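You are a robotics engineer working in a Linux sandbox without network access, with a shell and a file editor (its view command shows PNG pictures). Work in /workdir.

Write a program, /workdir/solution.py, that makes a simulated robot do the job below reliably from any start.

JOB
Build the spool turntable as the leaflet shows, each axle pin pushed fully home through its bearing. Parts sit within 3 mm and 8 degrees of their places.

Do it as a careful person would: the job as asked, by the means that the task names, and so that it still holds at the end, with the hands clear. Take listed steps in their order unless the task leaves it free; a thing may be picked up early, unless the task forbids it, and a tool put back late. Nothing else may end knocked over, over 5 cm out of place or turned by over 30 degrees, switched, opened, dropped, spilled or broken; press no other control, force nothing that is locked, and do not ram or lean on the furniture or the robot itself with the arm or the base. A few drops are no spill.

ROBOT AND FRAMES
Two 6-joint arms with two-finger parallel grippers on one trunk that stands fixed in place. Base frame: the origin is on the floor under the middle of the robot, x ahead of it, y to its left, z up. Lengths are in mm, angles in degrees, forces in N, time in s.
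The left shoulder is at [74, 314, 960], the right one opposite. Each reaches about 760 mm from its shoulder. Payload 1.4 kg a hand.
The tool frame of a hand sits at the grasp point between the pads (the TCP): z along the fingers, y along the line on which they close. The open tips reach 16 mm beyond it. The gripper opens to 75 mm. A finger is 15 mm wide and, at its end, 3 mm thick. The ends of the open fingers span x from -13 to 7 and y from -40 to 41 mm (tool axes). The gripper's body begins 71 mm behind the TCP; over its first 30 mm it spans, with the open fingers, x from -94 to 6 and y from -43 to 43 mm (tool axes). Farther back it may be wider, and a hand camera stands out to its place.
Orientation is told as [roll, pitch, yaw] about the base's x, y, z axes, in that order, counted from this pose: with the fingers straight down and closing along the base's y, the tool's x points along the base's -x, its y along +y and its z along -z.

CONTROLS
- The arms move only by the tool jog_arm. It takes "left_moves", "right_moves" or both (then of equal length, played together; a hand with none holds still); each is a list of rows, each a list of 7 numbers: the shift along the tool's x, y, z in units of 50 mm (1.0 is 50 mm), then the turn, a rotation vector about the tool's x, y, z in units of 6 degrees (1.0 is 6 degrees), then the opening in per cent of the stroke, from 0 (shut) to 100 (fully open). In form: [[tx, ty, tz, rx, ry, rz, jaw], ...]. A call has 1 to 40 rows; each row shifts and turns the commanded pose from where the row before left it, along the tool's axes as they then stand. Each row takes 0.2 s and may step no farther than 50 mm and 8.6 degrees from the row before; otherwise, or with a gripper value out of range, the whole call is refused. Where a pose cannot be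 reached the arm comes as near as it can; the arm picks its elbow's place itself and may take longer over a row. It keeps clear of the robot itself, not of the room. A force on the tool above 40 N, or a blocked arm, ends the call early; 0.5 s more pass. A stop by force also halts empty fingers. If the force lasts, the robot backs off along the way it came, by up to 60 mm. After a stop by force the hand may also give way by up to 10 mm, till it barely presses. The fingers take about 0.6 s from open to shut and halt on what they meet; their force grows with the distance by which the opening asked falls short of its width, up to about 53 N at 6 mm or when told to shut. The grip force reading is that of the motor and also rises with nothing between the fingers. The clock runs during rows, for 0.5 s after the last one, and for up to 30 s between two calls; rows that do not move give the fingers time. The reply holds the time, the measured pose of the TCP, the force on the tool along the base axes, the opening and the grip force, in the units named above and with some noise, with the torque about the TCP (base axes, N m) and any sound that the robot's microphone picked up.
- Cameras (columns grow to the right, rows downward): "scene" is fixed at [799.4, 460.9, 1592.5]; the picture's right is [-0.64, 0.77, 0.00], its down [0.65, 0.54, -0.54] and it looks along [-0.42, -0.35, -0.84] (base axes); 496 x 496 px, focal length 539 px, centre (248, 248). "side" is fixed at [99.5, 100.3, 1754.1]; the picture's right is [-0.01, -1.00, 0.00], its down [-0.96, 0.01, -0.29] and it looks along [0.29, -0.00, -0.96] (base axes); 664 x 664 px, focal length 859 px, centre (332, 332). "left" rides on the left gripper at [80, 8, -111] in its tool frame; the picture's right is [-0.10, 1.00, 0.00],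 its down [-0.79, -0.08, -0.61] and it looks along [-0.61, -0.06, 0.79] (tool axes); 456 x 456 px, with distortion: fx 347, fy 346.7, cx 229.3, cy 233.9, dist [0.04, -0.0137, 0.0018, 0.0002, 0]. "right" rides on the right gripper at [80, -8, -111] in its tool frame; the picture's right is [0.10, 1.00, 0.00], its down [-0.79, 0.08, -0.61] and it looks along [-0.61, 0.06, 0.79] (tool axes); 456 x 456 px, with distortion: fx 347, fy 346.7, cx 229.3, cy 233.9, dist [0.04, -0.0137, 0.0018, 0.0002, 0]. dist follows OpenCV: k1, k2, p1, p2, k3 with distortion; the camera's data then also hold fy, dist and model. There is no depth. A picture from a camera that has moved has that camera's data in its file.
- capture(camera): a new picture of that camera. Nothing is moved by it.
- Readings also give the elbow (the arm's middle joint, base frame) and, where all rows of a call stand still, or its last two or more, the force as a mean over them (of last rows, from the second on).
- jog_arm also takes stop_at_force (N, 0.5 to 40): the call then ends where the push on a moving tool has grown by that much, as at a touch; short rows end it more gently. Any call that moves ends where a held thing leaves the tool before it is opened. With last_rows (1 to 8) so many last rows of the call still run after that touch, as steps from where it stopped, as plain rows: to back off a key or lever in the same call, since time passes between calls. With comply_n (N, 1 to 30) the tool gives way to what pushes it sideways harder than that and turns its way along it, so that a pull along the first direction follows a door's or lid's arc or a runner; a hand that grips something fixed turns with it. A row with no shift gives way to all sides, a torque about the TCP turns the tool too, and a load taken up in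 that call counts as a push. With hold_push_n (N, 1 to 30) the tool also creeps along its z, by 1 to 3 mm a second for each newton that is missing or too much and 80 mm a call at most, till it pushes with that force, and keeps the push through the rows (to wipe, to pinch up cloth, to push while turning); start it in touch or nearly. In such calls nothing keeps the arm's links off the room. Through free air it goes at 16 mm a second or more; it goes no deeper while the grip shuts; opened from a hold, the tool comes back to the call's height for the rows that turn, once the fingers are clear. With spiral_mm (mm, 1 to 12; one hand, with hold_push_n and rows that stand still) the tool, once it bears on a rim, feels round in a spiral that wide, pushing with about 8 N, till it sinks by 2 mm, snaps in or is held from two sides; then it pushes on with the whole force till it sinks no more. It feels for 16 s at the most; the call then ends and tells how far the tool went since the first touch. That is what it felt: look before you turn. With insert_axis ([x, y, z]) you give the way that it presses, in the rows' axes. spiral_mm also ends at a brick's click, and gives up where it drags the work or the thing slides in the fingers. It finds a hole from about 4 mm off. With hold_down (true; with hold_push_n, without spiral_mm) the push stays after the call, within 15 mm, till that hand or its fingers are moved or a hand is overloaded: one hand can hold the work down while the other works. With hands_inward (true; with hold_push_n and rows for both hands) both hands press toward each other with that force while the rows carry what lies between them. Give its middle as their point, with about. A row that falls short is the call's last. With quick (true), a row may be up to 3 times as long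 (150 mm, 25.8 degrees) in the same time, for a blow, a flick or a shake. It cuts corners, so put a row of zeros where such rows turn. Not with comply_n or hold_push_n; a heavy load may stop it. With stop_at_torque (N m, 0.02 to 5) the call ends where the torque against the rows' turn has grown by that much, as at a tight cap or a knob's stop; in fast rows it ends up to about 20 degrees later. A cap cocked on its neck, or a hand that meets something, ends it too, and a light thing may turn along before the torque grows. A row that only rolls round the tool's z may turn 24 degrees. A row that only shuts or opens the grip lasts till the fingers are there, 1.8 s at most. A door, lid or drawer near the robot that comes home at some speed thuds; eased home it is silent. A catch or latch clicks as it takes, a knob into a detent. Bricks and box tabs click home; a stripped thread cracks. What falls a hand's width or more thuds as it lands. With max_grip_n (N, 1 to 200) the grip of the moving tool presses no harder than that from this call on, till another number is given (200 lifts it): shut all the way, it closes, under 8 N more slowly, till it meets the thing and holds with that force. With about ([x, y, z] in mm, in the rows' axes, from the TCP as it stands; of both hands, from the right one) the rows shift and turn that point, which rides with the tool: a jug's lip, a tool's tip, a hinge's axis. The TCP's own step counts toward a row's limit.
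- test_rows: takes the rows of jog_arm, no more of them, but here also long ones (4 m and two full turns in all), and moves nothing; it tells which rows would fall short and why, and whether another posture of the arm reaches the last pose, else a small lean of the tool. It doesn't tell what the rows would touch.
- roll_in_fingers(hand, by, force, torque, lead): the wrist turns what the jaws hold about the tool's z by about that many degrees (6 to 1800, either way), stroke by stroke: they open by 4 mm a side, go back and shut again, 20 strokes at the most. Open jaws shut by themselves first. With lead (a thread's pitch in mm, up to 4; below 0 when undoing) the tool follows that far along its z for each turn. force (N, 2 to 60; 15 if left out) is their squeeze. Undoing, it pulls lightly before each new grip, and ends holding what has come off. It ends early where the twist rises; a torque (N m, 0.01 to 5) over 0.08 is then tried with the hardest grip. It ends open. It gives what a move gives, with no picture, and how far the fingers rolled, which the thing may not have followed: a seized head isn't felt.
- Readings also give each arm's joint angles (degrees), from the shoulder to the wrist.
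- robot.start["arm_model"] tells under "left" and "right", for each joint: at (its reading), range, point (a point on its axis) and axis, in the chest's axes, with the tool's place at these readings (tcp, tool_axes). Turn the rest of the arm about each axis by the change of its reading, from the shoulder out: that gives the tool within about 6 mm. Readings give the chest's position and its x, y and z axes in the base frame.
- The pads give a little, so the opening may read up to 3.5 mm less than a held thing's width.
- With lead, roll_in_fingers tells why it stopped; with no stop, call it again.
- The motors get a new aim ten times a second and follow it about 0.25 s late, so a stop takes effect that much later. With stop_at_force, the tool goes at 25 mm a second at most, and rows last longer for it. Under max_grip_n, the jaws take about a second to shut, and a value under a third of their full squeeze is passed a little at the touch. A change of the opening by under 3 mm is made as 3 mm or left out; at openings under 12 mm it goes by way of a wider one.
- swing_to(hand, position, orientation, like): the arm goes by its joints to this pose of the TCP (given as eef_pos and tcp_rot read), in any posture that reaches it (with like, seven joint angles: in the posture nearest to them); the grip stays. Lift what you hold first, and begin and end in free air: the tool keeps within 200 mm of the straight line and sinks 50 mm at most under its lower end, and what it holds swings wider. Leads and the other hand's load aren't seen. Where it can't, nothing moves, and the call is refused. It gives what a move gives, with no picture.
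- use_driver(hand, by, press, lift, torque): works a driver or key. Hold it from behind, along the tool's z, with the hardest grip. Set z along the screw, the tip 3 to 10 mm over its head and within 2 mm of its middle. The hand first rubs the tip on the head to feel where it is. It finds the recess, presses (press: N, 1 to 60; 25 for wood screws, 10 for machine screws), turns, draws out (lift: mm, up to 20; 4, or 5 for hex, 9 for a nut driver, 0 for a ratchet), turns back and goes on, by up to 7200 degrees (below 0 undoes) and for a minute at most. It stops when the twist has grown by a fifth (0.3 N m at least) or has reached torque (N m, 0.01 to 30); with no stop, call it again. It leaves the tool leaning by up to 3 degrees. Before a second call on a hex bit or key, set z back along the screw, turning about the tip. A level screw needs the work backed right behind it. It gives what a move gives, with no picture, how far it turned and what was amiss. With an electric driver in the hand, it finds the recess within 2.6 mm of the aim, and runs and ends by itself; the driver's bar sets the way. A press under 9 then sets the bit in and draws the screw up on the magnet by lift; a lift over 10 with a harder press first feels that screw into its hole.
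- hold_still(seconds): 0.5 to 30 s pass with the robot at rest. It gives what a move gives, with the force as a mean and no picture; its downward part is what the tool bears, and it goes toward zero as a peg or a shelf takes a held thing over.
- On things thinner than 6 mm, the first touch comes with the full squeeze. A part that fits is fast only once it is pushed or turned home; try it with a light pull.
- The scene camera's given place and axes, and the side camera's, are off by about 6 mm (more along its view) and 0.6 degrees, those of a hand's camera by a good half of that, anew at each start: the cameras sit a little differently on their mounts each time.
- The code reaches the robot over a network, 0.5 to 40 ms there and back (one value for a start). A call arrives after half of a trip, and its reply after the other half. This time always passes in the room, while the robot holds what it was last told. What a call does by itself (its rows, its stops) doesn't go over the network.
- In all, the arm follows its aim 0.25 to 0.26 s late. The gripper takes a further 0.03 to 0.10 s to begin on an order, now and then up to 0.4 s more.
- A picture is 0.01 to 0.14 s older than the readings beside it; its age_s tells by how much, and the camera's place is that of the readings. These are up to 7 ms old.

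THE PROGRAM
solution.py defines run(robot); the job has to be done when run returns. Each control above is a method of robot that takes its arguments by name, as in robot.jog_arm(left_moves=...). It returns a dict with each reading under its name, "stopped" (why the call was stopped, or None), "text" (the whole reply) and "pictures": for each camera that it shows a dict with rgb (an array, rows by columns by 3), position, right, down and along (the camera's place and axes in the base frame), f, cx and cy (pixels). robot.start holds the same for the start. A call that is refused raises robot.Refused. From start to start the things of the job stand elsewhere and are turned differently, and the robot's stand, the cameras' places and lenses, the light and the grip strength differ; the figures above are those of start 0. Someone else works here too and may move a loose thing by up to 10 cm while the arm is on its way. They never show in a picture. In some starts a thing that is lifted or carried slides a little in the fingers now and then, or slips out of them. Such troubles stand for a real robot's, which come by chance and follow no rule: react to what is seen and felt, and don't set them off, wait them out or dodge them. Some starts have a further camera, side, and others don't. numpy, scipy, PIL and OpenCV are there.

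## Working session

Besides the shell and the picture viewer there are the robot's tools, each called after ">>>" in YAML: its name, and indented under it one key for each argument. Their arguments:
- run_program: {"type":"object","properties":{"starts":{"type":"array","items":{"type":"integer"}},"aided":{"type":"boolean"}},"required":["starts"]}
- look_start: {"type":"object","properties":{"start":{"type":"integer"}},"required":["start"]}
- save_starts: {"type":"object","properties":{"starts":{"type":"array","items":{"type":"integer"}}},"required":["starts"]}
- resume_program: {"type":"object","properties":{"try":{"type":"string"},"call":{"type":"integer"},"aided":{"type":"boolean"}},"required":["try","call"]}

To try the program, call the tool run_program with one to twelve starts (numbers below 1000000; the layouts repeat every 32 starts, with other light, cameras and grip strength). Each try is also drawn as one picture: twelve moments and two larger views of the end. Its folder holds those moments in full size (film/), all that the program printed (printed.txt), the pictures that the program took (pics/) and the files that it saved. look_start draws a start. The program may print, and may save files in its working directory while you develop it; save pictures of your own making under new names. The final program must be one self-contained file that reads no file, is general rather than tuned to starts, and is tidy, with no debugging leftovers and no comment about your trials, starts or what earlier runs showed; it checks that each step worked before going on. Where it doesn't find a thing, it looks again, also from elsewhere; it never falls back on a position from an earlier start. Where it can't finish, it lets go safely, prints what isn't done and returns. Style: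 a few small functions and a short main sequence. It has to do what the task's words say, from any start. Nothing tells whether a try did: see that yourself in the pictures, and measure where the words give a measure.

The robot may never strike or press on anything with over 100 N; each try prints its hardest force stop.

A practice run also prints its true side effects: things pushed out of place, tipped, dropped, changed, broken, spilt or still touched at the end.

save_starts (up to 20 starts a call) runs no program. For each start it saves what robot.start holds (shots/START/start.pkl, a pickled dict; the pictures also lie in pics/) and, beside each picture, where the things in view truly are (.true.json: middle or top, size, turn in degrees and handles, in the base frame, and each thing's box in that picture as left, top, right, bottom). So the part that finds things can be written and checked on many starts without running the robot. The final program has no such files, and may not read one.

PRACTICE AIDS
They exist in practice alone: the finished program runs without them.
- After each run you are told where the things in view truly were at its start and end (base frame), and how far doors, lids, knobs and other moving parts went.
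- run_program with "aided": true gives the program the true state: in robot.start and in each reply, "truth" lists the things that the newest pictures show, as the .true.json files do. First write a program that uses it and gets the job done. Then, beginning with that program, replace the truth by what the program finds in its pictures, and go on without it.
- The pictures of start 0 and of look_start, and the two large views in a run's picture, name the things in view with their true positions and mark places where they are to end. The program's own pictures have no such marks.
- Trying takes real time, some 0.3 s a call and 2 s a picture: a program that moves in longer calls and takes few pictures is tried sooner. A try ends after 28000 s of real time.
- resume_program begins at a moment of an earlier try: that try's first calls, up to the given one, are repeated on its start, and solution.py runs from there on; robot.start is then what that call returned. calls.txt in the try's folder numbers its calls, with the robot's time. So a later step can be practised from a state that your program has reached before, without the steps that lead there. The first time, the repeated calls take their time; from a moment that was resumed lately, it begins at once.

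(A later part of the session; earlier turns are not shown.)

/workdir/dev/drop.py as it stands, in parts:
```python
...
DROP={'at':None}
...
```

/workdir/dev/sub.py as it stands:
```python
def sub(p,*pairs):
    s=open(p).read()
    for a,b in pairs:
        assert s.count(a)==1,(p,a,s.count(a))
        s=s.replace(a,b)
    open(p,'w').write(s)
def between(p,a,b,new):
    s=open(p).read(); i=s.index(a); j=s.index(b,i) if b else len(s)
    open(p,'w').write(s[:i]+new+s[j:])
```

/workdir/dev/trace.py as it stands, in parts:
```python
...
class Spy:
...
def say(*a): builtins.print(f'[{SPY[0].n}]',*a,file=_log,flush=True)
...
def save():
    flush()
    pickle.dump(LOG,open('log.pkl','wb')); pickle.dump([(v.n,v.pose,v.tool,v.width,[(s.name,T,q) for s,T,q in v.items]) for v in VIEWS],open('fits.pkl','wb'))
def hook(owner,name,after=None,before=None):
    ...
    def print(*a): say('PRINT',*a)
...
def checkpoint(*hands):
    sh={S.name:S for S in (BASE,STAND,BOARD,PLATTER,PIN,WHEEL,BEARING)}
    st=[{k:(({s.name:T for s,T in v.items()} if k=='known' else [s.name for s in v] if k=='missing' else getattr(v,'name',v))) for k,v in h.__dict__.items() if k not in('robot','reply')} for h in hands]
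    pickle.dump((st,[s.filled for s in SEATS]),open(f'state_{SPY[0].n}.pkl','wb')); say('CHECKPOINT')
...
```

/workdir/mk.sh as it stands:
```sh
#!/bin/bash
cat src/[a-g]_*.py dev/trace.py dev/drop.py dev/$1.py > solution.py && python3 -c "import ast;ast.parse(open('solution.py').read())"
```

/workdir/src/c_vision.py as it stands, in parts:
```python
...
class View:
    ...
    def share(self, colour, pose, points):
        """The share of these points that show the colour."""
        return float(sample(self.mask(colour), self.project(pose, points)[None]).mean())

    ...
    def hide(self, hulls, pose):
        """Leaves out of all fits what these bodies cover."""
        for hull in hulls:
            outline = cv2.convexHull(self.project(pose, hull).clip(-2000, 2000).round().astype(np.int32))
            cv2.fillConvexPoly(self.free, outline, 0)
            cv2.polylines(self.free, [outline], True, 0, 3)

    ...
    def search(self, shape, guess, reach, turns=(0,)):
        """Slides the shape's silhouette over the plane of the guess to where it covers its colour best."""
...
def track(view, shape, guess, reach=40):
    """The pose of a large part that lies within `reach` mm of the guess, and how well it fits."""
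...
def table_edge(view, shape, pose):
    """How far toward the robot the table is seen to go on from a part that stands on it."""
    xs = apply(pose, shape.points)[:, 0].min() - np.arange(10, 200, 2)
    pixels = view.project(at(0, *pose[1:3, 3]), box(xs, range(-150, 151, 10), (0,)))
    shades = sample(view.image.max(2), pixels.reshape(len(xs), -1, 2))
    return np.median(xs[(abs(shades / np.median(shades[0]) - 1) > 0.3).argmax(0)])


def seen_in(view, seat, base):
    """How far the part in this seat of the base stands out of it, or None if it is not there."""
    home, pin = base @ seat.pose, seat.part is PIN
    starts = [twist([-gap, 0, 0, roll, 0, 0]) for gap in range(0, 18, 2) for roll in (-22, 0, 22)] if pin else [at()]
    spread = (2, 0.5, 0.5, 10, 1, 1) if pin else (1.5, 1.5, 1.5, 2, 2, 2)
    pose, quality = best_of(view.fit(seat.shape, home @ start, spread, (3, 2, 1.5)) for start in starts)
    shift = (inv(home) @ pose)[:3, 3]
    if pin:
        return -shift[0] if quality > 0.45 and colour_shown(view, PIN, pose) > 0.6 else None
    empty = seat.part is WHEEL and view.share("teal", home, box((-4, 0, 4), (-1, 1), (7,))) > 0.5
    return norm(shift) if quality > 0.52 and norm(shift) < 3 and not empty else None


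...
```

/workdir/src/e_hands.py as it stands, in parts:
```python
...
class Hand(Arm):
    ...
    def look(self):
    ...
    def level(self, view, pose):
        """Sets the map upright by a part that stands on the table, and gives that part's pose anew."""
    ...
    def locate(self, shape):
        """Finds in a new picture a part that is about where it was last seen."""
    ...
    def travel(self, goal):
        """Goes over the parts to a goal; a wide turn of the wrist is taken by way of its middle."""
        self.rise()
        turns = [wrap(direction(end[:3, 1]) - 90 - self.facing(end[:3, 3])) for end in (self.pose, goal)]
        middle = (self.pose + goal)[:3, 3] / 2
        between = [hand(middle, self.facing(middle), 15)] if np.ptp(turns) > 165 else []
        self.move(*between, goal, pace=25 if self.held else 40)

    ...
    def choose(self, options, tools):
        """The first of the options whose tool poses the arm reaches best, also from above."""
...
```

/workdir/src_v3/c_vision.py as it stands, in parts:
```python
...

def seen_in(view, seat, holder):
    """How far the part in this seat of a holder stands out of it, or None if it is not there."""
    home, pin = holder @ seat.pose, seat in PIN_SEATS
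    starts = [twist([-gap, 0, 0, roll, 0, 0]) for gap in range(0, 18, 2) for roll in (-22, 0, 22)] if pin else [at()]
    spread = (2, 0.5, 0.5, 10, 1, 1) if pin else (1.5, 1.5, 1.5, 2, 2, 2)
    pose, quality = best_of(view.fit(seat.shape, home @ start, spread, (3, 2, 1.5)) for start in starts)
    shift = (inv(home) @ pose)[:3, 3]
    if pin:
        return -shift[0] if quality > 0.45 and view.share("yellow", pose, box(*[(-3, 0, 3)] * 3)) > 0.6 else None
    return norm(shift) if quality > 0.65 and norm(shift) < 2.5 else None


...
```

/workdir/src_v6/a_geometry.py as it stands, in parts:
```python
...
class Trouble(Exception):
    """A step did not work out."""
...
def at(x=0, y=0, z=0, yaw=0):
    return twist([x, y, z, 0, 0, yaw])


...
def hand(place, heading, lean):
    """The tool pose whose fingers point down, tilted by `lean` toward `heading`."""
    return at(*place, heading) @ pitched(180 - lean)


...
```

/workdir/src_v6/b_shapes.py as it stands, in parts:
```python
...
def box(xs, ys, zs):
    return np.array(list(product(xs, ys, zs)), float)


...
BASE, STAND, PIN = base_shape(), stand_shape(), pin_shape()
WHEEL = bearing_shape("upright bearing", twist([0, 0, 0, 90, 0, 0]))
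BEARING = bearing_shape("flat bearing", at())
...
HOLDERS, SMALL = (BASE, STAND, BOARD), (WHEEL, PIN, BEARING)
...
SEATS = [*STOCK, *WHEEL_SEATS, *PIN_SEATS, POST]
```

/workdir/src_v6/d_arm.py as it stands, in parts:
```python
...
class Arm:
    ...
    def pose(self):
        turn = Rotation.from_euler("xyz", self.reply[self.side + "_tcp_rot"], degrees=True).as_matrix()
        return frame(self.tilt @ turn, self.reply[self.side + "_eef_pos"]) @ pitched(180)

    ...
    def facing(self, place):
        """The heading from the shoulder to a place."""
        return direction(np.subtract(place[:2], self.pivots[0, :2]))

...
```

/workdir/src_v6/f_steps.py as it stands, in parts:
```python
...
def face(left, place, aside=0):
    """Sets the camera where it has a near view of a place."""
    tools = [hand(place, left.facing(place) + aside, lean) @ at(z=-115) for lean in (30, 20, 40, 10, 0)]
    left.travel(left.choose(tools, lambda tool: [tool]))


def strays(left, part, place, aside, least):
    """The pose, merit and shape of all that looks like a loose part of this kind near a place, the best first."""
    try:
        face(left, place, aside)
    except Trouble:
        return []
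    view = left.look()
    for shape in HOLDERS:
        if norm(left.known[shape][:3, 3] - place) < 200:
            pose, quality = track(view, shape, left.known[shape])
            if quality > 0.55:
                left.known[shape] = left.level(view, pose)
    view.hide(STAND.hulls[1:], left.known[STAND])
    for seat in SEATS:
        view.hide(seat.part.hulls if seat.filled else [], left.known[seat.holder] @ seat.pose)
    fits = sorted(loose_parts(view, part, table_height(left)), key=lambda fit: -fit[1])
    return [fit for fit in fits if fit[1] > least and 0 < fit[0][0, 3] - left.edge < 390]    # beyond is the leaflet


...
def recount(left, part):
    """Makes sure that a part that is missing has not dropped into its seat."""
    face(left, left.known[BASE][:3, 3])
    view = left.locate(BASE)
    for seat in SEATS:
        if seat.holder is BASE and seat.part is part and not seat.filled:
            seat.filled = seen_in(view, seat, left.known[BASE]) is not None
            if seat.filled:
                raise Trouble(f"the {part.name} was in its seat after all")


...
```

View /tmp/a.png

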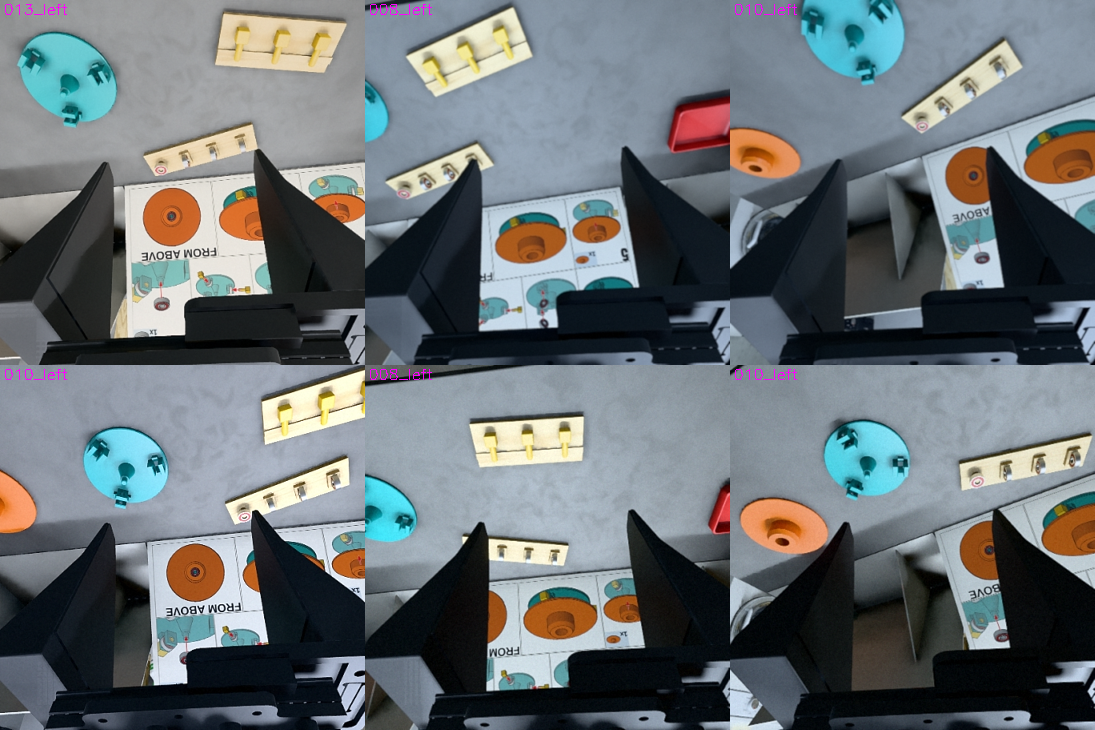

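```bash
cd /workdir; cat dev/sub.py; python3 - <<'EOF'
exec(open('dev/sub.py').read())
import re
def rep(f,a,b):
    s=open(f).read(); assert s.count(a)==1,(f,a,s.count(a)); open(f,'w').write(s.replace(a,b))
rep('src/c_vision.py','''    return np.median(xs[(abs(shades / np.median(shades[0]) - 1) > 0.3).argmax(0)])
''','''    grey = np.median(shades[0])
    return np.median(xs[(abs(shades - grey) >= 0.3 * grey).argmax(0)])
''')
rep('src/c_vision.py','''def seen_in(view, seat, base):
    """How far the part in this seat of the base stands out of it, or None if it is not there."""
    home, pin = base @ seat.pose, seat.part is PIN
''','''def seen_in(view, seat, holder):
    """How far the part in this seat stands out of it, or None if it is not there; `holder` is its holder's pose."""
    home, pin = holder @ seat.pose, seat.part is PIN
''')
rep('src/c_vision.py','''view.share("teal", home, box(''','''view.share(seat.holder.colour, home, box(''')
rep('src/f_steps.py','''    """Sets the camera where it has a near view of a place."""
    tools = [hand(place, left.facing(place) + aside, lean) @ at(z=-115) for lean in (30, 20, 40, 10, 0)]
    left.travel(left.choose(tools, lambda tool: [tool]))
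''','''    """Sets the camera where it has a near view of a place, and tells whether it got there."""
    tools = [hand(place, left.facing(place) + aside, lean) @ at(z=-115) for lean in (30, 20, 40, 10, 0)]
    with suppress(Trouble):
        left.travel(left.choose(tools, lambda tool: [tool]))
        return True
    return False
''')
rep('src/f_steps.py','''    try:
        face(left, place, aside)
    except Trouble:
        return []
''','''    if not face(left, place, aside):
        return []
''')
rep('src/f_steps.py','''    """Makes sure that a part that is missing has not dropped into its seat."""
    face(left, left.known[BASE][:3, 3])
    view = left.locate(BASE)
    for seat in SEATS:
        if seat.holder is BASE and seat.part is part and not seat.filled:
            seat.filled = seen_in(view, seat, left.known[BASE]) is not None
            if seat.filled:
                raise Trouble(f"the {part.name} was in its seat after all")
''','''    """Makes sure that a part that is missing has not dropped into a seat, on the base or back on the stand."""
    for holder, aside in ((BASE, 0), (STAND, 0), (STAND, -35), (STAND, 35)):
        seats = [seat for seat in SEATS if seat.holder is holder and seat.part is part and not seat.filled]
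        if seats and face(left, left.known[holder][:3, 3], aside):
            view = left.locate(holder)
            for seat in seats:
                seat.filled = seen_in(view, seat, left.known[holder]) is not None
                if seat.filled:
                    raise Trouble(f"the {part.name} has dropped into a seat of the {holder.name}")
''')
EOF
cat > dev/m7.py <<'EOF'
# full pipeline with drops injected at lift-off: PLAN = {part: which grips (0-based) get dropped}
PLAN={WHEEL:[0,2],PIN:[1],BEARING:[0]}
_run=run
hook(globals(),'attempt',None,lambda step,l,r: (checkpoint(l,r),say('==',step.__name__,round(l.reply['clock']))))
COUNT={}
def _ho(r,l,part,pose):
    if sys._getframe(2).f_code.co_name!='fetch': return
    k=COUNT[part]=COUNT.get(part,-1)+1
    if k in PLAN.get(part,()): DROP['at']=RNG.uniform(.3,1)
hook(Hand,'hold',_ho)
def run(robot):
    global RNG
    robot=Spy(robot); RNG=np.random.default_rng(int(abs(robot.start['left_wrist_force'][0]*10+robot.start['left_eef_pos'][0]*10)))
    try:
        _run(robot)
        robot.capture(camera='scene'); say('END',LOG[-2][1]['clock'])
    except Exception:
        import traceback; say('CRASH',traceback.format_exc()); raise
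    finally: save()
EOF
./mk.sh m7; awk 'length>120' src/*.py
```

```text
def sub(p,*pairs):
    s=open(p).read()
    for a,b in pairs:
        assert s.count(a)==1,(p,a,s.count(a))
        s=s.replace(a,b)
    open(p,'w').write(s)
def between(p,a,b,new):
    s=open(p).read(); i=s.index(a); j=s.index(b,i) if b else len(s)
    open(p,'w').write(s[:i]+new+s[j:])
```

```bash
cd /workdir; for f in runs/02[46]_*/trace.txt; do grep -A6 "= recover" $f | grep -m8 "track base" | awk '{printf "%s ", $4}'; done; echo; cat runs/02[46]_*/trace.txt | grep -B4 "strays" | grep "track" | python3 -c "
import sys,re,numpy as np
R=[]
for l in sys.stdin:
    q=float(re.search(r' q([\d.]+)',l)[1]); m=np.array(l.split('moved [')[1].strip(' ]\n').split(),float); R.append((q,np.linalg.norm(m[:3]),np.linalg.norm(m[3:])))
R=np.array(R)
for a,b in ((0,.3),(.3,.4),(.4,.45),(.45,.5),(.5,.55),(.55,.65),(.65,1)):
    r=R[(R[:,0]>=a)&(R[:,0]<b)]; print(a,b,len(r),np.percentile(r[:,1],[50,90,100]).round(),np.percentile(r[:,2],[50,90,100]).round())
"
```

```text
q0.85 q0.85 q0.83 q0.78 q0.75 q0.76 q0.84 q0.83 q0.84 q0.81 q0.85 q0.79 q0.84 q0.76 q0.86 q0.83 q0.85 q0.87 q0.85 q0.84 q0.76 q0.77 q0.68 q0.69 q0.70 q0.68 q0.70 q0.67 q0.69 q0.63 q0.79 q0.78 q0.76 q0.70 q0.72 q0.75 q0.79 q0.79 q0.79 q0.77 q0.69 q0.79 q0.67 q0.79 q0.83 q0.84 q0.83 q0.72 q0.84 q0.71 q0.82 q0.74 q0.70 q0.71 q0.67 q0.70 q0.79 q0.80 q0.82 q0.80 q0.83 q0.80 q0.78 q0.73 q0.81 q0.82 q0.83 q0.81 q0.80 q0.77 q0.77 q0.75 q0.85 q0.85 q0.85 q0.80 q0.84 q0.79 q0.83 q0.84 q0.85 q0.80 q0.80 q0.75 q0.80 q0.80 q0.81 q0.80 
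0 0.3 268 [ 0. 16. 45.] [0. 0. 2.]
0.3 0.4 14 [ 4. 31. 51.] [0. 2. 3.]
0.4 0.45 2 [5. 5. 5.] [1. 1. 1.]
0.45 0.5 3 [13. 19. 20.] [1. 1. 1.]
0.5 0.55 11 [20. 74. 74.] [1. 1. 2.]
0.55 0.65 34 [ 4. 17. 45.] [1. 2. 5.]
0.65 1 1190 [ 4. 11. 78.] [1. 2. 7.]
```

```bash
cd /workdir; python3 - <<'EOF'
exec(open('dev/sub.py').read())
between('src/f_steps.py','def face(left','    view.hide(STAND.hulls[1:]','''def look_at(left, place, aside):
    """A near view of a place, by which the map is brought up to date; None if the camera cannot get there."""
    tools = [hand(place, left.facing(place) + aside, lean) @ at(z=-115) for lean in (30, 20, 40, 10, 0)]
    try:
        left.travel(left.choose(tools, lambda tool: [tool]))
    except Trouble:
        return None
    view = left.look()
    for shape in HOLDERS:
        if norm(left.known[shape][:3, 3] - place) < 200:
            pose, quality = track(view, shape, left.known[shape])
            if quality > 0.55:
                left.known[shape] = left.level(view, pose)
    return view


def strays(left, part, place, aside, least):
    """The pose, merit and shape of all that looks like a loose part of this kind near a place, the best first."""
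    view = look_at(left, place, aside)
    if not view:
        return []
''')
between('src/f_steps.py','def recount(left','def stray_grip','''def recount(left, part):
    """Makes sure that a part that is missing has not dropped into a seat, on the base or back on the stand."""
    for holder, aside in ((BASE, 0), (STAND, 0), (STAND, -35), (STAND, 35)):
        seats = [seat for seat in SEATS if seat.holder is holder and seat.part is part and not seat.filled]
        view = seats and look_at(left, left.known[holder][:3, 3], aside)
        for seat in seats:
            if view and seen_in(view, seat, left.known[holder]) is not None:
                seat.filled = True
                raise Trouble(f"the {part.name} has dropped into a seat of the {holder.name}")


''')
EOF
grep -n "face(" src/*.py dev/trace.py; sed -n 76,135p src/f_steps.py; ./mk.sh m7
```

```text
        arm, other = sorted((left, right), key=lambda arm: max(arm.distance(base), 500) + 70 * bool(arm.held))
        if arm.held:
            lay_down(arm, arm.held)
        other.park()
        right.adopt(left, BASE)
        shift_base(arm, spot - base, np.clip(turn, -130, 130))
        other.adopt(arm, BASE)
        right.park()
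    raise Trouble("the base does not stay where it is set down")


# ---------------------------------------------------------------- small parts that have fallen

def table_height(left):
    return np.median([left.known[shape][2, 3] for shape in HOLDERS])


def look_at(left, place, aside):
    """A near view of a place, by which the map is brought up to date; None if the camera cannot get there."""
    tools = [hand(place, left.facing(place) + aside, lean) @ at(z=-115) for lean in (30, 20, 40, 10, 0)]
    try:
        left.travel(left.choose(tools, lambda tool: [tool]))
    except Trouble:
        return None
    view = left.look()
    for shape in HOLDERS:
        if norm(left.known[shape][:3, 3] - place) < 200:
            pose, quality = track(view, shape, left.known[shape])
            if quality > 0.55:
                left.known[shape] = left.level(view, pose)
    return view


def strays(left, part, place, aside, least):
    """The pose, merit and shape of all that looks like a loose part of this kind near a place, the best first."""
    view = look_at(left, place, aside)
    if not view:
        return []
    view.hide(STAND.hulls[1:], left.known[STAND])
    for seat in SEATS:
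        view.hide(seat.part.hulls if seat.filled else [], left.known[seat.holder] @ seat.pose)
    fits = sorted(loose_parts(view, part, table_height(left)), key=lambda fit: -fit[1])
    return [fit for fit in fits if fit[1] > least and 0 < fit[0][0, 3] - left.edge < 390]    # beyond is the leaflet


def find_stray(left, part, start):
    """Looks over the table, from a start outward, till a fallen part is seen well; gives the shape of its rest."""
    grid = box(left.edge + np.array([70, 180, 290]), range(-170, 500, 160), (TABLE,))
    places = sorted([start, *grid], key=lambda place: norm(place - start))
    for aside, place in product((0, -50, 50), places):
        for (glimpse, *_), turn in product(strays(left, part, place, aside, 0.58)[:2], (0, -50, 50)):
            for pose, merit, shape in strays(left, part, glimpse[:3, 3], turn, 0.62):
                if norm((pose - glimpse)[:3, 3]) < (45 if merit > 0.7 else 12):
                    left.known[shape] = pose
                    return shape
    raise Trouble(f"the {part.name} that fell is not to be seen")


def lay_down(left, part):
    """Sets the held part down on free table, as nearly as may be the way round in which it is wanted."""
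```

>>> run_program:
  starts: [3597,3620,3623,3629,3634,3642]
  aided: true

```text
start 3597: the program ran to its end; ended at 999 s after 471 calls; force stops 0; side effects: none; picture: runs/030_start3597/film.png
truly, at the start (base frame, mm): teal turntable base middle [449.0, -52.0, 748.0], turned -29.0 degrees; skate bearing middle [574.0, 211.0, 750.0], turned -160.0 degrees; yellow axle pin middle [375.0, 243.0, 745.0], turned -93.0 degrees; skate bearing middle [563.0, 167.0, 750.0], turned -161.0 degrees; yellow axle pin middle [372.0, 197.0, 745.0], turned -93.0 degrees; skate bearing middle [552.0, 122.0, 750.0], turned -161.0 degrees; yellow axle pin middle [370.0, 151.0, 745.0], turned -93.0 degrees; skate bearing middle [541.0, 79.0, 751.0], turned -104.0 degrees; orange spool platter middle [495.0, -252.0, 746.0], turned 171.0 degrees; pin board middle [372.0, 197.0, 736.0], turned -93.0 degrees; bearing stand middle [557.0, 145.0, 741.0], turned -104.0 degrees; turntable leaflet middle [729.0, 185.0, 863.0], turned -90.0 degrees; red scrap tray middle [510.0, 520.0, 741.0], turned -90.0 degrees
truly, at the end (base frame, mm): teal turntable base middle [413.0, 10.0, 748.0], turned 167.0 degrees; skate bearing middle [380.0, 42.0, 746.0], turned -133.0 degrees; yellow axle pin middle [401.0, -41.0, 746.0], turned -12.0 degrees; skate bearing middle [403.0, -34.0, 746.0], turned 167.0 degrees; yellow axle pin middle [375.0, 47.0, 746.0], turned -132.0 degrees; skate bearing middle [457.0, 24.0, 746.0], turned -74.0 degrees; yellow axle pin middle [464.0, 25.0, 746.0], turned 107.0 degrees; skate bearing middle [413.0, 10.0, 761.0], turned -120.0 degrees; orange spool platter middle [413.0, 11.0, 774.0], turned -155.0 degrees; pin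 board middle [372.0, 197.0, 736.0], turned -93.0 degrees; red scrap tray middle [510.0, 520.0, 741.0], turned -90.0 degrees; blue silicone sock middle [470.0, 650.0, 744.0], turned -90.0 degrees; knurled collar middle [400.0, 700.0, 736.0], turned -90.0 degrees; bearing stand middle [556.0, 147.0, 741.0], turned -105.0 degrees

start 3620: the program ran to its end; ended at 949 s after 442 calls; force stops 0; side effects: none; picture: runs/030_start3620/film.png
truly, at the start (base frame, mm): teal turntable base middle [488.0, -52.0, 748.0], turned 88.0 degrees; skate bearing middle [613.0, 248.0, 750.0], turned -149.0 degrees; yellow axle pin middle [521.0, 260.0, 745.0], turned -110.0 degrees; skate bearing middle [610.0, 202.0, 750.0], turned -150.0 degrees; yellow axle pin middle [505.0, 217.0, 745.0], turned -110.0 degrees; skate bearing middle [607.0, 156.0, 750.0], turned -150.0 degrees; yellow axle pin middle [489.0, 173.0, 745.0], turned -110.0 degrees; skate bearing middle [605.0, 112.0, 751.0], turned -93.0 degrees; orange spool platter middle [495.0, -223.0, 746.0], turned 99.0 degrees; knurled collar middle [450.0, 700.0, 736.0], turned -90.0 degrees; blue silicone sock middle [520.0, 650.0, 744.0], turned -90.0 degrees; red scrap tray middle [560.0, 520.0, 741.0], turned -90.0 degrees; orange cooling duct middle [610.0, 660.0, 748.0], turned -90.0 degrees; pin board middle [505.0, 217.0, 736.0], turned -110.0 degrees
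truly, at the end (base frame, mm): teal turntable base middle [451.0, 42.0, 748.0], turned 177.0 degrees; skate bearing middle [492.0, 62.0, 746.0], turned -63.0 degrees; yellow axle pin middle [498.0, 66.0, 746.0], turned 108.0 degrees; skate bearing middle [413.0, 67.0, 746.0], turned -123.0 degrees; yellow axle pin middle [406.0, 70.0, 746.0], turned -122.0 degrees; skate bearing middle [448.0, -4.0, 746.0], turned 177.0 degrees; yellow axle pin middle [448.0, -11.0, 747.0], turned -3.0 degrees; skate bearing middle [451.0, 42.0, 761.0], turned -139.0 degrees; orange spool platter middle [451.0, 42.0, 774.0], turned 129.0 degrees; pin board middle [505.0, 217.0, 736.0], turned -110.0 degrees; red scrap tray middle [560.0, 520.0, 741.0], turned -90.0 degrees; blue silicone sock middle [520.0, 650.0, 744.0], turned -90.0 degrees; knurled collar middle [450.0, 700.0, 736.0], turned -90.0 degrees; bearing stand middle [607.0, 181.0, 741.0], turned -94.0 degrees

start 3623: the program ran to its end; ended at 1450 s after 626 calls; force stops 0; side effects: none; picture: runs/030_start3623/film.png
truly, at the start (base frame, mm): teal turntable base middle [381.0, 85.0, 748.0], turned 161.0 degrees; skate bearing middle [486.0, 365.0, 750.0], turned -136.0 degrees; yellow axle pin middle [359.0, 293.0, 745.0], turned -60.0 degrees; skate bearing middle [494.0, 320.0, 750.0], turned -137.0 degrees; yellow axle pin middle [382.0, 253.0, 745.0], turned -60.0 degrees; skate bearing middle [501.0, 275.0, 750.0], turned -137.0 degrees; yellow axle pin middle [405.0, 213.0, 745.0], turned -60.0 degrees; skate bearing middle [509.0, 231.0, 751.0], turned -80.0 degrees; orange spool platter middle [473.0, -134.0, 746.0], turned 61.0 degrees; pin board middle [381.0, 253.0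, 736.0], turned -60.0 degrees; bearing stand middle [497.0, 298.0, 741.0], turned -80.0 degrees
truly, at the end (base frame, mm): teal turntable base middle [430.0, 39.0, 748.0], turned 56.0 degrees; skate bearing middle [427.0, -6.0, 746.0], turned 176.0 degrees; yellow axle pin middle [426.0, -14.0, 746.0], turned 175.0 degrees; skate bearing middle [392.0, 65.0, 746.0], turned -124.0 degrees; yellow axle pin middle [386.0, 69.0, 746.0], turned -124.0 degrees; skate bearing middle [471.0, 60.0, 746.0], turned 116.0 degrees; yellow axle pin middle [477.0, 63.0, 746.0], turned 116.0 degrees; skate bearing middle [430.0, 39.0, 761.0], turned -104.0 degrees; orange spool platter middle [429.0, 40.0, 774.0], turned 83.0 degrees; pin board middle [374.0, 250.0, 736.0], turned -59.0 degrees; bearing stand middle [495.0, 301.0, 741.0], turned -82.0 degrees; red scrap tray middle [510.0, 620.0, 741.0], turned -90.0 degrees

start 3629: the program ran to its end; ended at 1481 s after 709 calls; force stops 0; side effects: none; picture: runs/030_start3629/film.png
truly, at the start (base frame, mm): teal turntable base middle [449.0, -52.0, 748.0], turned -29.0 degrees; skate bearing middle [574.0, 211.0, 750.0], turned -160.0 degrees; yellow axle pin middle [375.0, 243.0, 745.0], turned -93.0 degrees; skate bearing middle [563.0, 167.0, 750.0], turned -161.0 degrees; yellow axle pin middle [372.0, 197.0, 745.0], turned -93.0 degrees; skate bearing middle [552.0, 122.0, 750.0], turned -161.0 degrees; yellow axle pin middle [370.0, 151.0, 745.0], turned -93.0 degrees; skate bearing middle [541.0, 79.0, 751.0], turned -104.0 degrees; orange spool platter middle [495.0, -252.0, 746.0], turned 171.0 degrees; pin board middle [372.0, 197.0, 736.0], turned -93.0 degrees; bearing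 stand middle [557.0, 145.0, 741.0], turned -104.0 degrees; turntable leaflet middle [729.0, 185.0, 863.0], turned -90.0 degrees; red scrap tray middle [510.0, 520.0, 741.0], turned -90.0 degrees
truly, at the end (base frame, mm): teal turntable base middle [403.0, -4.0, 748.0], turned 158.0 degrees; skate bearing middle [375.0, 33.0, 746.0], turned -142.0 degrees; yellow axle pin middle [383.0, -53.0, 747.0], turned -21.0 degrees; skate bearing middle [386.0, -46.0, 747.0], turned -26.0 degrees; yellow axle pin middle [371.0, 38.0, 747.0], turned -143.0 degrees; skate bearing middle [448.0, 2.0, 746.0], turned -82.0 degrees; yellow axle pin middle [456.0, 3.0, 746.0], turned 98.0 degrees; skate bearing middle [403.0, -4.0, 761.0], turned 81.0 degrees; orange spool platter middle [403.0, -3.0, 774.0], turned -148.0 degrees; pin board middle [370.0, 198.0, 736.0], turned -94.0 degrees; red scrap tray middle [510.0, 520.0, 741.0], turned -90.0 degrees; blue silicone sock middle [470.0, 650.0, 744.0], turned -90.0 degrees; knurled collar middle [400.0, 700.0, 736.0], turned -90.0 degrees; bearing stand middle [558.0, 142.0, 741.0], turned -105.0 degrees

start 3634: the program crashed; ended at 1407 s after 561 calls; force stops 0; side effects: none; picture: runs/030_start3634/film.png
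truly, at the start (base frame, mm): teal turntable base middle [423.0, 21.0, 748.0], turned 99.0 degrees; skate bearing middle [482.0, 324.0, 750.0], turned -142.0 degrees; yellow axle pin middle [358.0, 286.0, 745.0], turned -92.0 degrees; skate bearing middle [484.0, 279.0, 750.0], turned -143.0 degrees; yellow axle pin middle [356.0, 240.0, 745.0], turned -92.0 degrees; skate bearing middle [487.0, 233.0, 750.0], turned -143.0 degrees; yellow axle pin middle [354.0, 194.0, 745.0], turned -92.0 degrees; skate bearing middle [489.0, 189.0, 751.0], turned -87.0 degrees; orange spool platter middle [462.0, -200.0, 746.0], turned -156.0 degrees; pin board middle [356.0, 240.0, 736.0], turned -92.0 degrees; bearing stand middle [486.0, 257.0, 741.0], turned -87.0 degrees
truly, at the end (base frame, mm): teal turntable base middle [422.0, 21.0, 748.0], turned 49.0 degrees; skate bearing middle [296.0, 315.0, 741.0], turned 179.0 degrees; yellow axle pin middle [358.0, 286.0, 745.0], turned -92.0 degrees; skate bearing middle [465.0, 36.0, 747.0], turned 111.0 degrees; yellow axle pin middle [356.0, 240.0, 745.0], turned -92.0 degrees; skate bearing middle [387.0, 51.0, 746.0], turned 49.0 degrees; yellow axle pin middle [354.0, 194.0, 745.0], turned -92.0 degrees; skate bearing middle [489.0, 188.0, 751.0], turned -87.0 degrees; orange spool platter middle [462.0, -200.0, 746.0], turned -156.0 degrees; bearing stand middle [485.0, 255.0, 741.0], turned -87.0 degrees; pin board middle [356.0, 240.0, 736.0], turned -92.0 degrees; turntable leaflet middle [729.0, 235.0, 863.0], turned -90.0 degrees; red scrap tray middle [510.0, 570.0, 741.0], turned -90.0 degrees
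Traceback (most recent call last):
  File "solution.py", line 1456, in run
    _run(robot)
    ~~~~^^^^^^^
  File "solution.py", line 1298, in run
    if not attempt(step, left, right):
           ~~~~~~~^^^^^^^^^^^^^^^^^^^
  File "solution.py", line 1343, in g
    try: r=f(*a,**k)
           ~^^^^^^^^
  File "solution.py", line 1288, in attempt
    step(left, right)
    ~~~~^^^^^^^^^^^^^
  File "solution.py", line 1103, in fit_wheels
    fit_wheel(left, right)
    ~~~~~~~~~^^^^^^^^^^^^^
  File "solution.py", line 1081, in fit_wheel
    fetch(left, WHEEL)
    ~~~~~^^^^^^^^^^^^^
  File "solution.py", line 1343, in g
    try: r=f(*a,**k)
           ~^^^^^^^^
  File "solution.py", line 1056, in fetch
    return recover(left, part)
  File "solution.py", line 1343, in g
    try: r=f(*a,**k)
           ~^^^^^^^^
  File "solution.py", line 1032, in recover
    shape = find_stray(left, part, start)
  File "solution.py", line 1418, in find_stray
    _fs(*a)
    ~~~^^^^
  File "solution.py", line 1415, in _fs
    if len(HUNTS)>=2: raise RuntimeError('dev: hunts used up')
                      ^^^^^^^^^^^^^^^^^^^^^^^^^^^^^^^^^^^^^^^^
RuntimeError: dev: hunts used up

start 3642: the program ran to its end; ended at 917 s after 430 calls; force stops 0; side effects: none; picture: runs/030_start3642/film.png
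truly, at the start (base frame, mm): teal turntable base middle [533.0, 36.0, 748.0], turned -61.0 degrees; skate bearing middle [588.0, 336.0, 750.0], turned -136.0 degrees; yellow axle pin middle [453.0, 343.0, 745.0], turned -76.0 degrees; skate bearing middle [596.0, 290.0, 750.0], turned -137.0 degrees; yellow axle pin middle [464.0, 299.0, 745.0], turned -76.0 degrees; skate bearing middle [603.0, 245.0, 750.0], turned -138.0 degrees; yellow axle pin middle [476.0, 254.0, 745.0], turned -76.0 degrees; skate bearing middle [610.0, 202.0, 751.0], turned -81.0 degrees; orange spool platter middle [572.0, -215.0, 746.0], turned -58.0 degrees; knurled collar middle [500.0, 800.0, 736.0], turned -90.0 degrees; red scrap tray middle [610.0, 620.0, 741.0], turned -90.0 degrees; pin board middle [464.0, 299.0, 736.0], turned -76.0 degrees
truly, at the end (base frame, mm): teal turntable base middle [504.0, -4.0, 748.0], turned 171.0 degrees; skate bearing middle [497.0, -49.0, 747.0], turned 168.0 degrees; yellow axle pin middle [495.0, -57.0, 747.0], turned -9.0 degrees; skate bearing middle [468.0, 24.0, 746.0], turned 51.0 degrees; yellow axle pin middle [463.0, 29.0, 747.0], turned -130.0 degrees; skate bearing middle [546.0, 12.0, 746.0], turned -69.0 degrees; yellow axle pin middle [553.0, 14.0, 747.0], turned 111.0 degrees; skate bearing middle [569.0, 204.0, 733.0], turned -113.0 degrees; orange spool platter middle [572.0, -215.0, 746.0], turned -58.0 degrees; pin board middle [464.0, 299.0, 736.0], turned -76.0 degrees; bearing stand middle [599.0, 268.0, 741.0], turned -81.0 degrees
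```

```bash
cd /workdir; for s in 3597 3620 3623 3629 3634 3642; do echo "--- $s"; grep -E "INJECTED|PRINT" runs/030_start$s/trace.txt | cut -c1-150; done; cat dev/show.sh dev/hist.py
```

```text
--- 3597
[33] INJECTED DROP of upright bearing at [545. 116. 822.]
[33] PRINT Trying again: injected drop.
[39] PRINT Trying again: the upright bearing has dropped into a seat of the bearing stand.
[76] INJECTED DROP of upright bearing at [560. 164. 828.]
[76] PRINT Trying again: injected drop.
[82] PRINT Trying again: the upright bearing has dropped into a seat of the bearing stand.
[199] INJECTED DROP of pin at [362. 240. 812.]
[199] PRINT Trying again: injected drop.
[244] PRINT Trying again: stopped in row 40 (left hand): the held thing left the tool; the commanded pose is now the measured one.
[408] INJECTED DROP of flat bearing at [538.  71. 814.]
[408] PRINT Trying again: injected drop.
[414] PRINT Trying again: the flat bearing has dropped into a seat of the bearing stand.
--- 3620
[35] INJECTED DROP of upright bearing at [600. 152. 822.]
[35] PRINT Trying again: injected drop.
[41] PRINT Trying again: the upright bearing has dropped into a seat of the bearing stand.
[72] INJECTED DROP of upright bearing at [605. 199. 819.]
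[72] PRINT Trying again: injected drop.
[78] PRINT Trying again: the upright bearing has dropped into a seat of the bearing stand.
[90] PRINT Trying again: stopped in row 6 (left hand): the held thing left the tool; the commanded pose is now the measured one.
[96] PRINT Trying again: the upright bearing has dropped into a seat of the bearing stand.
[217] INJECTED DROP of pin at [510. 264. 826.]
[217] PRINT Trying again: injected drop.
[357] INJECTED DROP of flat bearing at [602. 108. 826.]
[357] PRINT Trying again: injected drop.
--- 3623
[34] INJECTED DROP of upright bearing at [500. 276. 828.]
[34] PRINT Trying again: injected drop.
[40] PRINT Trying again: the upright bearing has dropped into a seat of the bearing stand.
[77] INJECTED DROP of upright bearing at [491. 322. 812.]
[77] PRINT Trying again: injected drop.
[83] PRINT Trying again: the upright bearing has dropped into a seat of the bearing stand.
[186] INJECTED DROP of pin at [348. 284. 807.]
[186] PRINT Trying again: injected drop.
[261] PRINT Trying again: the left hand did not get into line with the pin.
[310] PRINT Trying again: the left hand did not get into line with the pin.
[537] INJECTED DROP of flat bearing at [507. 234. 808.]
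[537] PRINT Trying again: injected drop.
[543] PRINT Trying again: the flat bearing has dropped into a seat of the bearing stand.
--- 3629
[33] INJECTED DROP of upright bearing at [546. 115. 818.]
[33] PRINT Trying again: injected drop.
[39] PRINT Trying again: the upright bearing has dropped into a seat of the bearing stand.
[70] INJECTED DROP of upright bearing at [560. 162. 817.]
[70] PRINT Trying again: injected drop.
[76] PRINT Trying again: the upright bearing has dropped into a seat of the bearing stand.
[178] INJECTED DROP of pin at [363. 239. 819.]
[178] PRINT Trying again: injected drop.
[228] PRINT Trying again: stopped in row 6 (left hand): the held thing left the tool; the commanded pose is now the measured one.
[350] INJECTED DROP of flat bearing at [540.  72. 818.]
[350] PRINT Trying again: injected drop.
[371] PRINT Trying again: the upright bearing is not where it was.
[450] PRINT Trying again: the left hand missed its grip.
[486] PRINT Trying again: the left hand did not get into line with the upright bearing.
[515] PRINT Trying again: the left hand did not get into line with the upright bearing.
[571] PRINT Trying again: the left hand did not get into line with the upright bearing.
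[600] PRINT Trying again: the left hand did not get into line with the upright bearing.
[628] PRINT Trying again: the flat bearing lay the wrong way round.
--- 3634
[31] INJECTED DROP of upright bearing at [485. 230. 828.]
[31] PRINT Trying again: injected drop.
[63] PRINT Trying again: the upright bearing lay the wrong way round.
[180] INJECTED DROP of upright bearing at [480. 325. 832.]
[180] PRINT Trying again: injected drop.
[310] PRINT Trying again: the upright bearing that fell is not to be seen.
[422] PRINT Trying again: the left hand did not get into line with the upright bearing.
[552] PRINT Trying again: the upright bearing that fell is not to be seen.
--- 3642
[36] INJECTED DROP of upright bearing at [598. 244. 811.]
[36] PRINT Trying again: injected drop.
[42] PRINT Trying again: the upright bearing has dropped into a seat of the bearing stand.
[74] INJECTED DROP of upright bearing at [592. 290. 813.]
[74] PRINT Trying again: injected drop.
[80] PRINT Trying again: the upright bearing has dropped into a seat of the bearing stand.
[178] INJECTED DROP of pin at [441. 339. 817.]
[178] PRINT Trying again: injected drop.
[221] PRINT Trying again: stopped in row 6 (left hand): the held thing left the tool; the commanded pose is now the measured one.
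[235] PRINT Trying again: stopped in row 7 (left hand): the held thing left the tool; the commanded pose is now the measured one.
[248] PRINT Trying again: stopped in row 6 (left hand): the held thing left the tool; the commanded pose is now the measured one.
[385] INJECTED DROP of flat bearing at [604. 202. 808.]
[385] PRINT Trying again: injected drop.
[412] PRINT Trying again: the left hand cannot reach its work.
[413] PRINT Trying again: the left hand cannot reach its work.
[414] PRINT Trying again: the left hand cannot reach its work.
[415] PRINT Trying again: the left hand cannot reach its work.
[416] PRINT Trying again: the left hand cannot reach its work.
[417] PRINT Trying again: the left hand cannot reach its work.
[418] PRINT Trying again: the left hand cannot reach its work.
[419] PRINT Trying again: the left hand cannot reach its work.
[420] PRINT Trying again: the left hand cannot reach its work.
[421] PRINT Trying again: the left hand cannot reach its work.
[422] PRINT Trying again: the left hand cannot reach its work.
[422] PRINT Not done: the flat bearing, the platter
#!/bin/bash
# run from to [filter-out]
awk -v a=$2 -v b=$3 '{n=substr($1,2)+0; if(n>=a&&n<=b)print}' runs/$1/trace.txt | grep -v "${4:-XXXX}" | sed 's/  */ /g; s/\[ /[/g; s/ \]/]/g; s/\. / /g' | cut -c1-150
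# history of the true places of things whose name has argv[2], from log.pkl
import sys,pickle
L=pickle.load(open(f'runs/{sys.argv[1]}/log.pkl','rb')); last=None
a,b=(int(x) for x in sys.argv[3:5])
for n,(tag,rep,cmd) in enumerate(L):
    if a<=n<=b and rep.get('truth'):
        c=[(tuple(int(x) for x in t['centre']),t['yaw'],t['tilt']) for t in rep['truth'] if sys.argv[2] in t['name']]
        k=[tuple(x//4 for x in y[0]) for y in c]
        if k!=last and c: print(n,tag,c)
        last=k or last
```

```bash
cd /workdir; dev/show.sh 030_start3642 178 262 "track\|nudge" | cut -c1-170; python3 dev/hist.py 030_start3642 axle 170 270; dev/show.sh 030_start3642 385 413 "track\|nudge"
```

```text
[178] INJECTED DROP of pin at [441 339 817.]
[178] TROUBLE in fetch : injected drop
[178] PRINT Trying again: injected drop.
[179] grip left 0 -> 0.0 44.9
[179] = fetch ['left', 'pin']
[179] = recover ['left', 'pin']
[180] grip left 75 -> 75.0 0.0
[182] seen_in pin None q0.35
[182] seen_in pin None q0.21
[184] strays [442 339 730.] 0 [('pin', 0.95, 455.0, 337.0, 740.0, 18.0), ('pin', 0.61, 577.0, 211.0, 738.0, 106.0)]
[186] strays [455 337 740.] 0 [('pin', 0.94, 454.0, 338.0, 740.0, 18.0)]
[186] truth [('yellow', [463.0, 341.0, 745.0], -71.0, 90), ('yellow', [464.0, 299.0, 745.0], -76.0, 90), ('yellow', [499.0, -26.0, 747.0], -1.0, 91)]
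[186] stray_grip lean 30 head 18 w 14 True room 7.9
[187] grip left 24 -> 23.5 0.0
[189] follow pin m0.94 [452 337.1 742.8 -0.6 0.5 18.2] moved [-2.2 0.1 2.6 -1.6 0.7 0.4]
[191] follow pin m0.94 [451.3 336.3 742.6 -0.6 1.1 18.] moved [-1 -0.5 -0.2 0.1 0.6 -0.2]
[194] follow pin m0.91 [451.5 337.3 742.6 -1.1 1.2 18.1] moved [0.5 1 -0 -0.5 0 0.1]
[194] steered [0.1 -0.5 0.2 0.3 0.1 -0.] lean 29 j3 123
[195] grip left 0 -> 12.8 59.4
[198] held pin q0.77/0.77 [-1.9 0 -15.5 0 30.6 0.] w 12.6
[200] held pin q0.80/0.80 [-1.9 0 -15.6 0 30.6 0.] w 12.6
[202] held pin q0.82/0.82 [-1.9 0 -15.5 0 30.5 0.] w 12.6
[202] miss [-0.7 -0.1 0.3 0.2 -0.1 0.]
[202] steered [-0.7 -0.1 0.3 0.2 -0.1 0.] lean 31 j3 115
[204] held pin q0.61/0.61 [-2 -0 -15.3 0 30.7 0.] w 12.6
[204] miss [-11.3 -0.4 0.3 0.1 0.1 -0.]
[206] held pin q0.75/0.75 [-2 0 -15.4 0 30 -0.] w 12.6
[206] miss [-1.9 -0.1 0.4 -0.2 -0.5 -0.1]
[206] miss [-1.9 -0.1 0.4 -0.2 -0.5 -0.1]
[206] letgo pin [-0.1, 0.3, 0.8]
[207] grip left 26 -> 25.6 0.0
[209] = shift_base ['left', array([0., 0., 0.]), np.float64(120.0)]
[210] grip left 34 -> 33.6 0.1
[218] steered [-0.8 0.4 -0.6 0.3 -0.3 -0.7] lean 30 j3 64
[219] grip left 0 -> 14.3 21.9
[220] STOPPED jog_arm stopped in row 6 (left hand): the held thing left the tool; the commanded pose is now the measured one
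[221] grip left 34 -> 34.0 0.1
[221] TROUBLE in shift_base : stopped in row 6 (left hand): the held thing left the tool; the commanded pose is now the measured one
[221] PRINT Trying again: stopped in row 6 (left hand): the held thing left the tool; the commanded pose is now the measured one.
[223] = shift_base ['left', array([0., 0., 0.]), np.float64(119.0)]
[224] grip left 34 -> 34.0 0.1
[232] steered [0.2 1.6 1.4 0.6 0 -0.6] lean 30 j3 62
[233] grip left 0 -> 13.7 22.8
[234] STOPPED jog_arm stopped in row 7 (left hand): the held thing left the tool; the commanded pose is now the measured one
[235] grip left 34 -> 34.0 0.1
[235] TROUBLE in shift_base : stopped in row 7 (left hand): the held thing left the tool; the commanded pose is now the measured one
[235] PRINT Trying again: stopped in row 7 (left hand): the held thing left the tool; the commanded pose is now the measured one.
[237] = shift_base ['left', array([10., 0., 0.]), np.float64(117.0)]
[238] grip left 34 -> 34.0 0.1
[245] steered [0.9 0.2 0.6 -0.1 -0.2 0.2] lean 35 j3 68
[246] grip left 0 -> 14.9 20.5
[247] STOPPED jog_arm stopped in row 6 (left hand): the held thing left the tool; the commanded pose is now the measured one
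[248] grip left 34 -> 33.6 0.1
[248] TROUBLE in shift_base : stopped in row 6 (left hand): the held thing left the tool; the commanded pose is now the measured one
[248] PRINT Trying again: stopped in row 6 (left hand): the held thing left the tool; the commanded pose is now the measured one.
[250] = shift_base ['right', array([10., 0., 0.]), np.float64(111.0)]
[251] grip right 34 -> 34.2 0.0
[260] steered [-0.8 -0.7 -1.6 -0.2 0.3 0.7] lean 30 j3 67
[261] grip right 0 -> 14.7 22.9
170 cap [((453, 343, 745), -76.0, 90), ((464, 299, 745), -76.0, 90), ((499, -26, 747), -1.0, 91)]
177 jog_arm [((463, 341, 745), -71.0, 90), ((464, 299, 745), -76.0, 90), ((499, -26, 747), -1.0, 91)]
196 jog_arm [((465, 341, 807), -71.0, 90), ((464, 299, 745), -76.0, 90), ((499, -26, 747), -1.0, 91)]
197 jog_arm [((431, 73, 806), -121.0, 91), ((464, 299, 745), -76.0, 90), ((499, -26, 747), -1.0, 91)]
199 jog_arm [((431, 70, 754), -121.0, 91), ((464, 299, 745), -76.0, 90), ((499, -26, 747), -1.0, 91)]
201 jog_arm [((435, 67, 747), -121.0, 92), ((464, 299, 745), -76.0, 90), ((499, -26, 747), -1.0, 91)]
203 jog_arm [((447, 60, 746), -121.0, 92), ((464, 299, 745), -76.0, 90), ((499, -26, 747), -1.0, 91)]
205 jog_arm [((457, 54, 747), -121.0, 92), ((464, 299, 745), -76.0, 90), ((501, -27, 747), -1.0, 91)]
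220 jog_arm [((454, 39, 747), -124.0, 93), ((464, 299, 745), -76.0, 90), ((498, -42, 747), -1.0, 91)]
233 jog_arm [((454, 39, 747), -122.0, 93), ((464, 299, 745), -76.0, 90), ((500, -42, 747), -2.0, 92)]
234 jog_arm [((449, 25, 747), -119.0, 93), ((464, 299, 745), -76.0, 90), ((502, -53, 747), 3.0, 91)]
247 jog_arm [((446, 21, 747), -116.0, 93), ((464, 299, 745), -76.0, 90), ((501, -55, 747), 2.0, 92)]
262 jog_arm [((467, -51, 751), -32.0, 93), ((464, 299, 745), -76.0, 90), ((551, -9, 750), 82.0, 93)]
263 jog_arm [((494, -59, 746), -6.0, 93), ((464, 299, 745), -76.0, 90), ((552, 16, 746), 108.0, 92)]
[385] INJECTED DROP of flat bearing at [604 202 808.]
[385] TROUBLE in fetch : injected drop
[385] PRINT Trying again: injected drop.
[386] grip left 0 -> 0.0 40.3
[386] = fetch ['left', 'flat bearing']
[386] = recover ['left', 'flat bearing']
[387] grip left 75 -> 74.5 0.0
[389] seen_in flat bearing None q0.16
[391] seen_in flat bearing None q0.15
[393] seen_in flat bearing None q0.14
[395] seen_in flat bearing None q0.13
[397] strays [605 202 730.] 0 [('flat', 0.99, 569.0, 206.0, 732.0, 0.0)]
[399] strays [569 206 732.] 0 [('flat', 0.98, 570.0, 205.0, 730.0, 0.0)]
[399] truth [('skate ', [497.0, -49.0, 747.0], 168.0, 90), ('skate ', [468.0, 24.0, 746.0], 51.0, 90), ('skate ', [546.0, 12.0, 746.0], -69.0, 90), ('
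[399] stray_grip lean 15 head 0 w 22 True room 5.2
[400] grip left 32 -> 31.5 0.0
[402] follow flat bearing m0.99 [568.5 205.3 733 0.3 -0 0.4] moved [-1.5 0.4 2.5 0.2 -0.3 0.1]
[404] follow flat bearing m0.91 [569.2 205.7 732.6 1.1 -1.3 0.1] moved [0.7 0.4 -0.4 0.8 -1.2 -0.2]
[407] follow flat bearing m0.74 [569.5 204.2 732.6 0.9 -1.3 0.3] moved [0.3 -1.5 0 -0.2 -0 0.2]
[410] follow flat bearing m0.78 [569.4 204.3 732.4 0.8 -1.5 0.4] moved [-0.1 0 -0.2 -0.1 -0.2 0.]
[410] steered [-0.3 0 0.5 -0.1 0.4 -0.1] lean 16 j3 57
[411] grip left 0 -> 20.4 58.6
[412] PRINT Trying again: the left hand cannot reach its work.
[413] grip left 0 -> 20.4 59.0
[413] PRINT Trying again: the left hand cannot reach its work.
```

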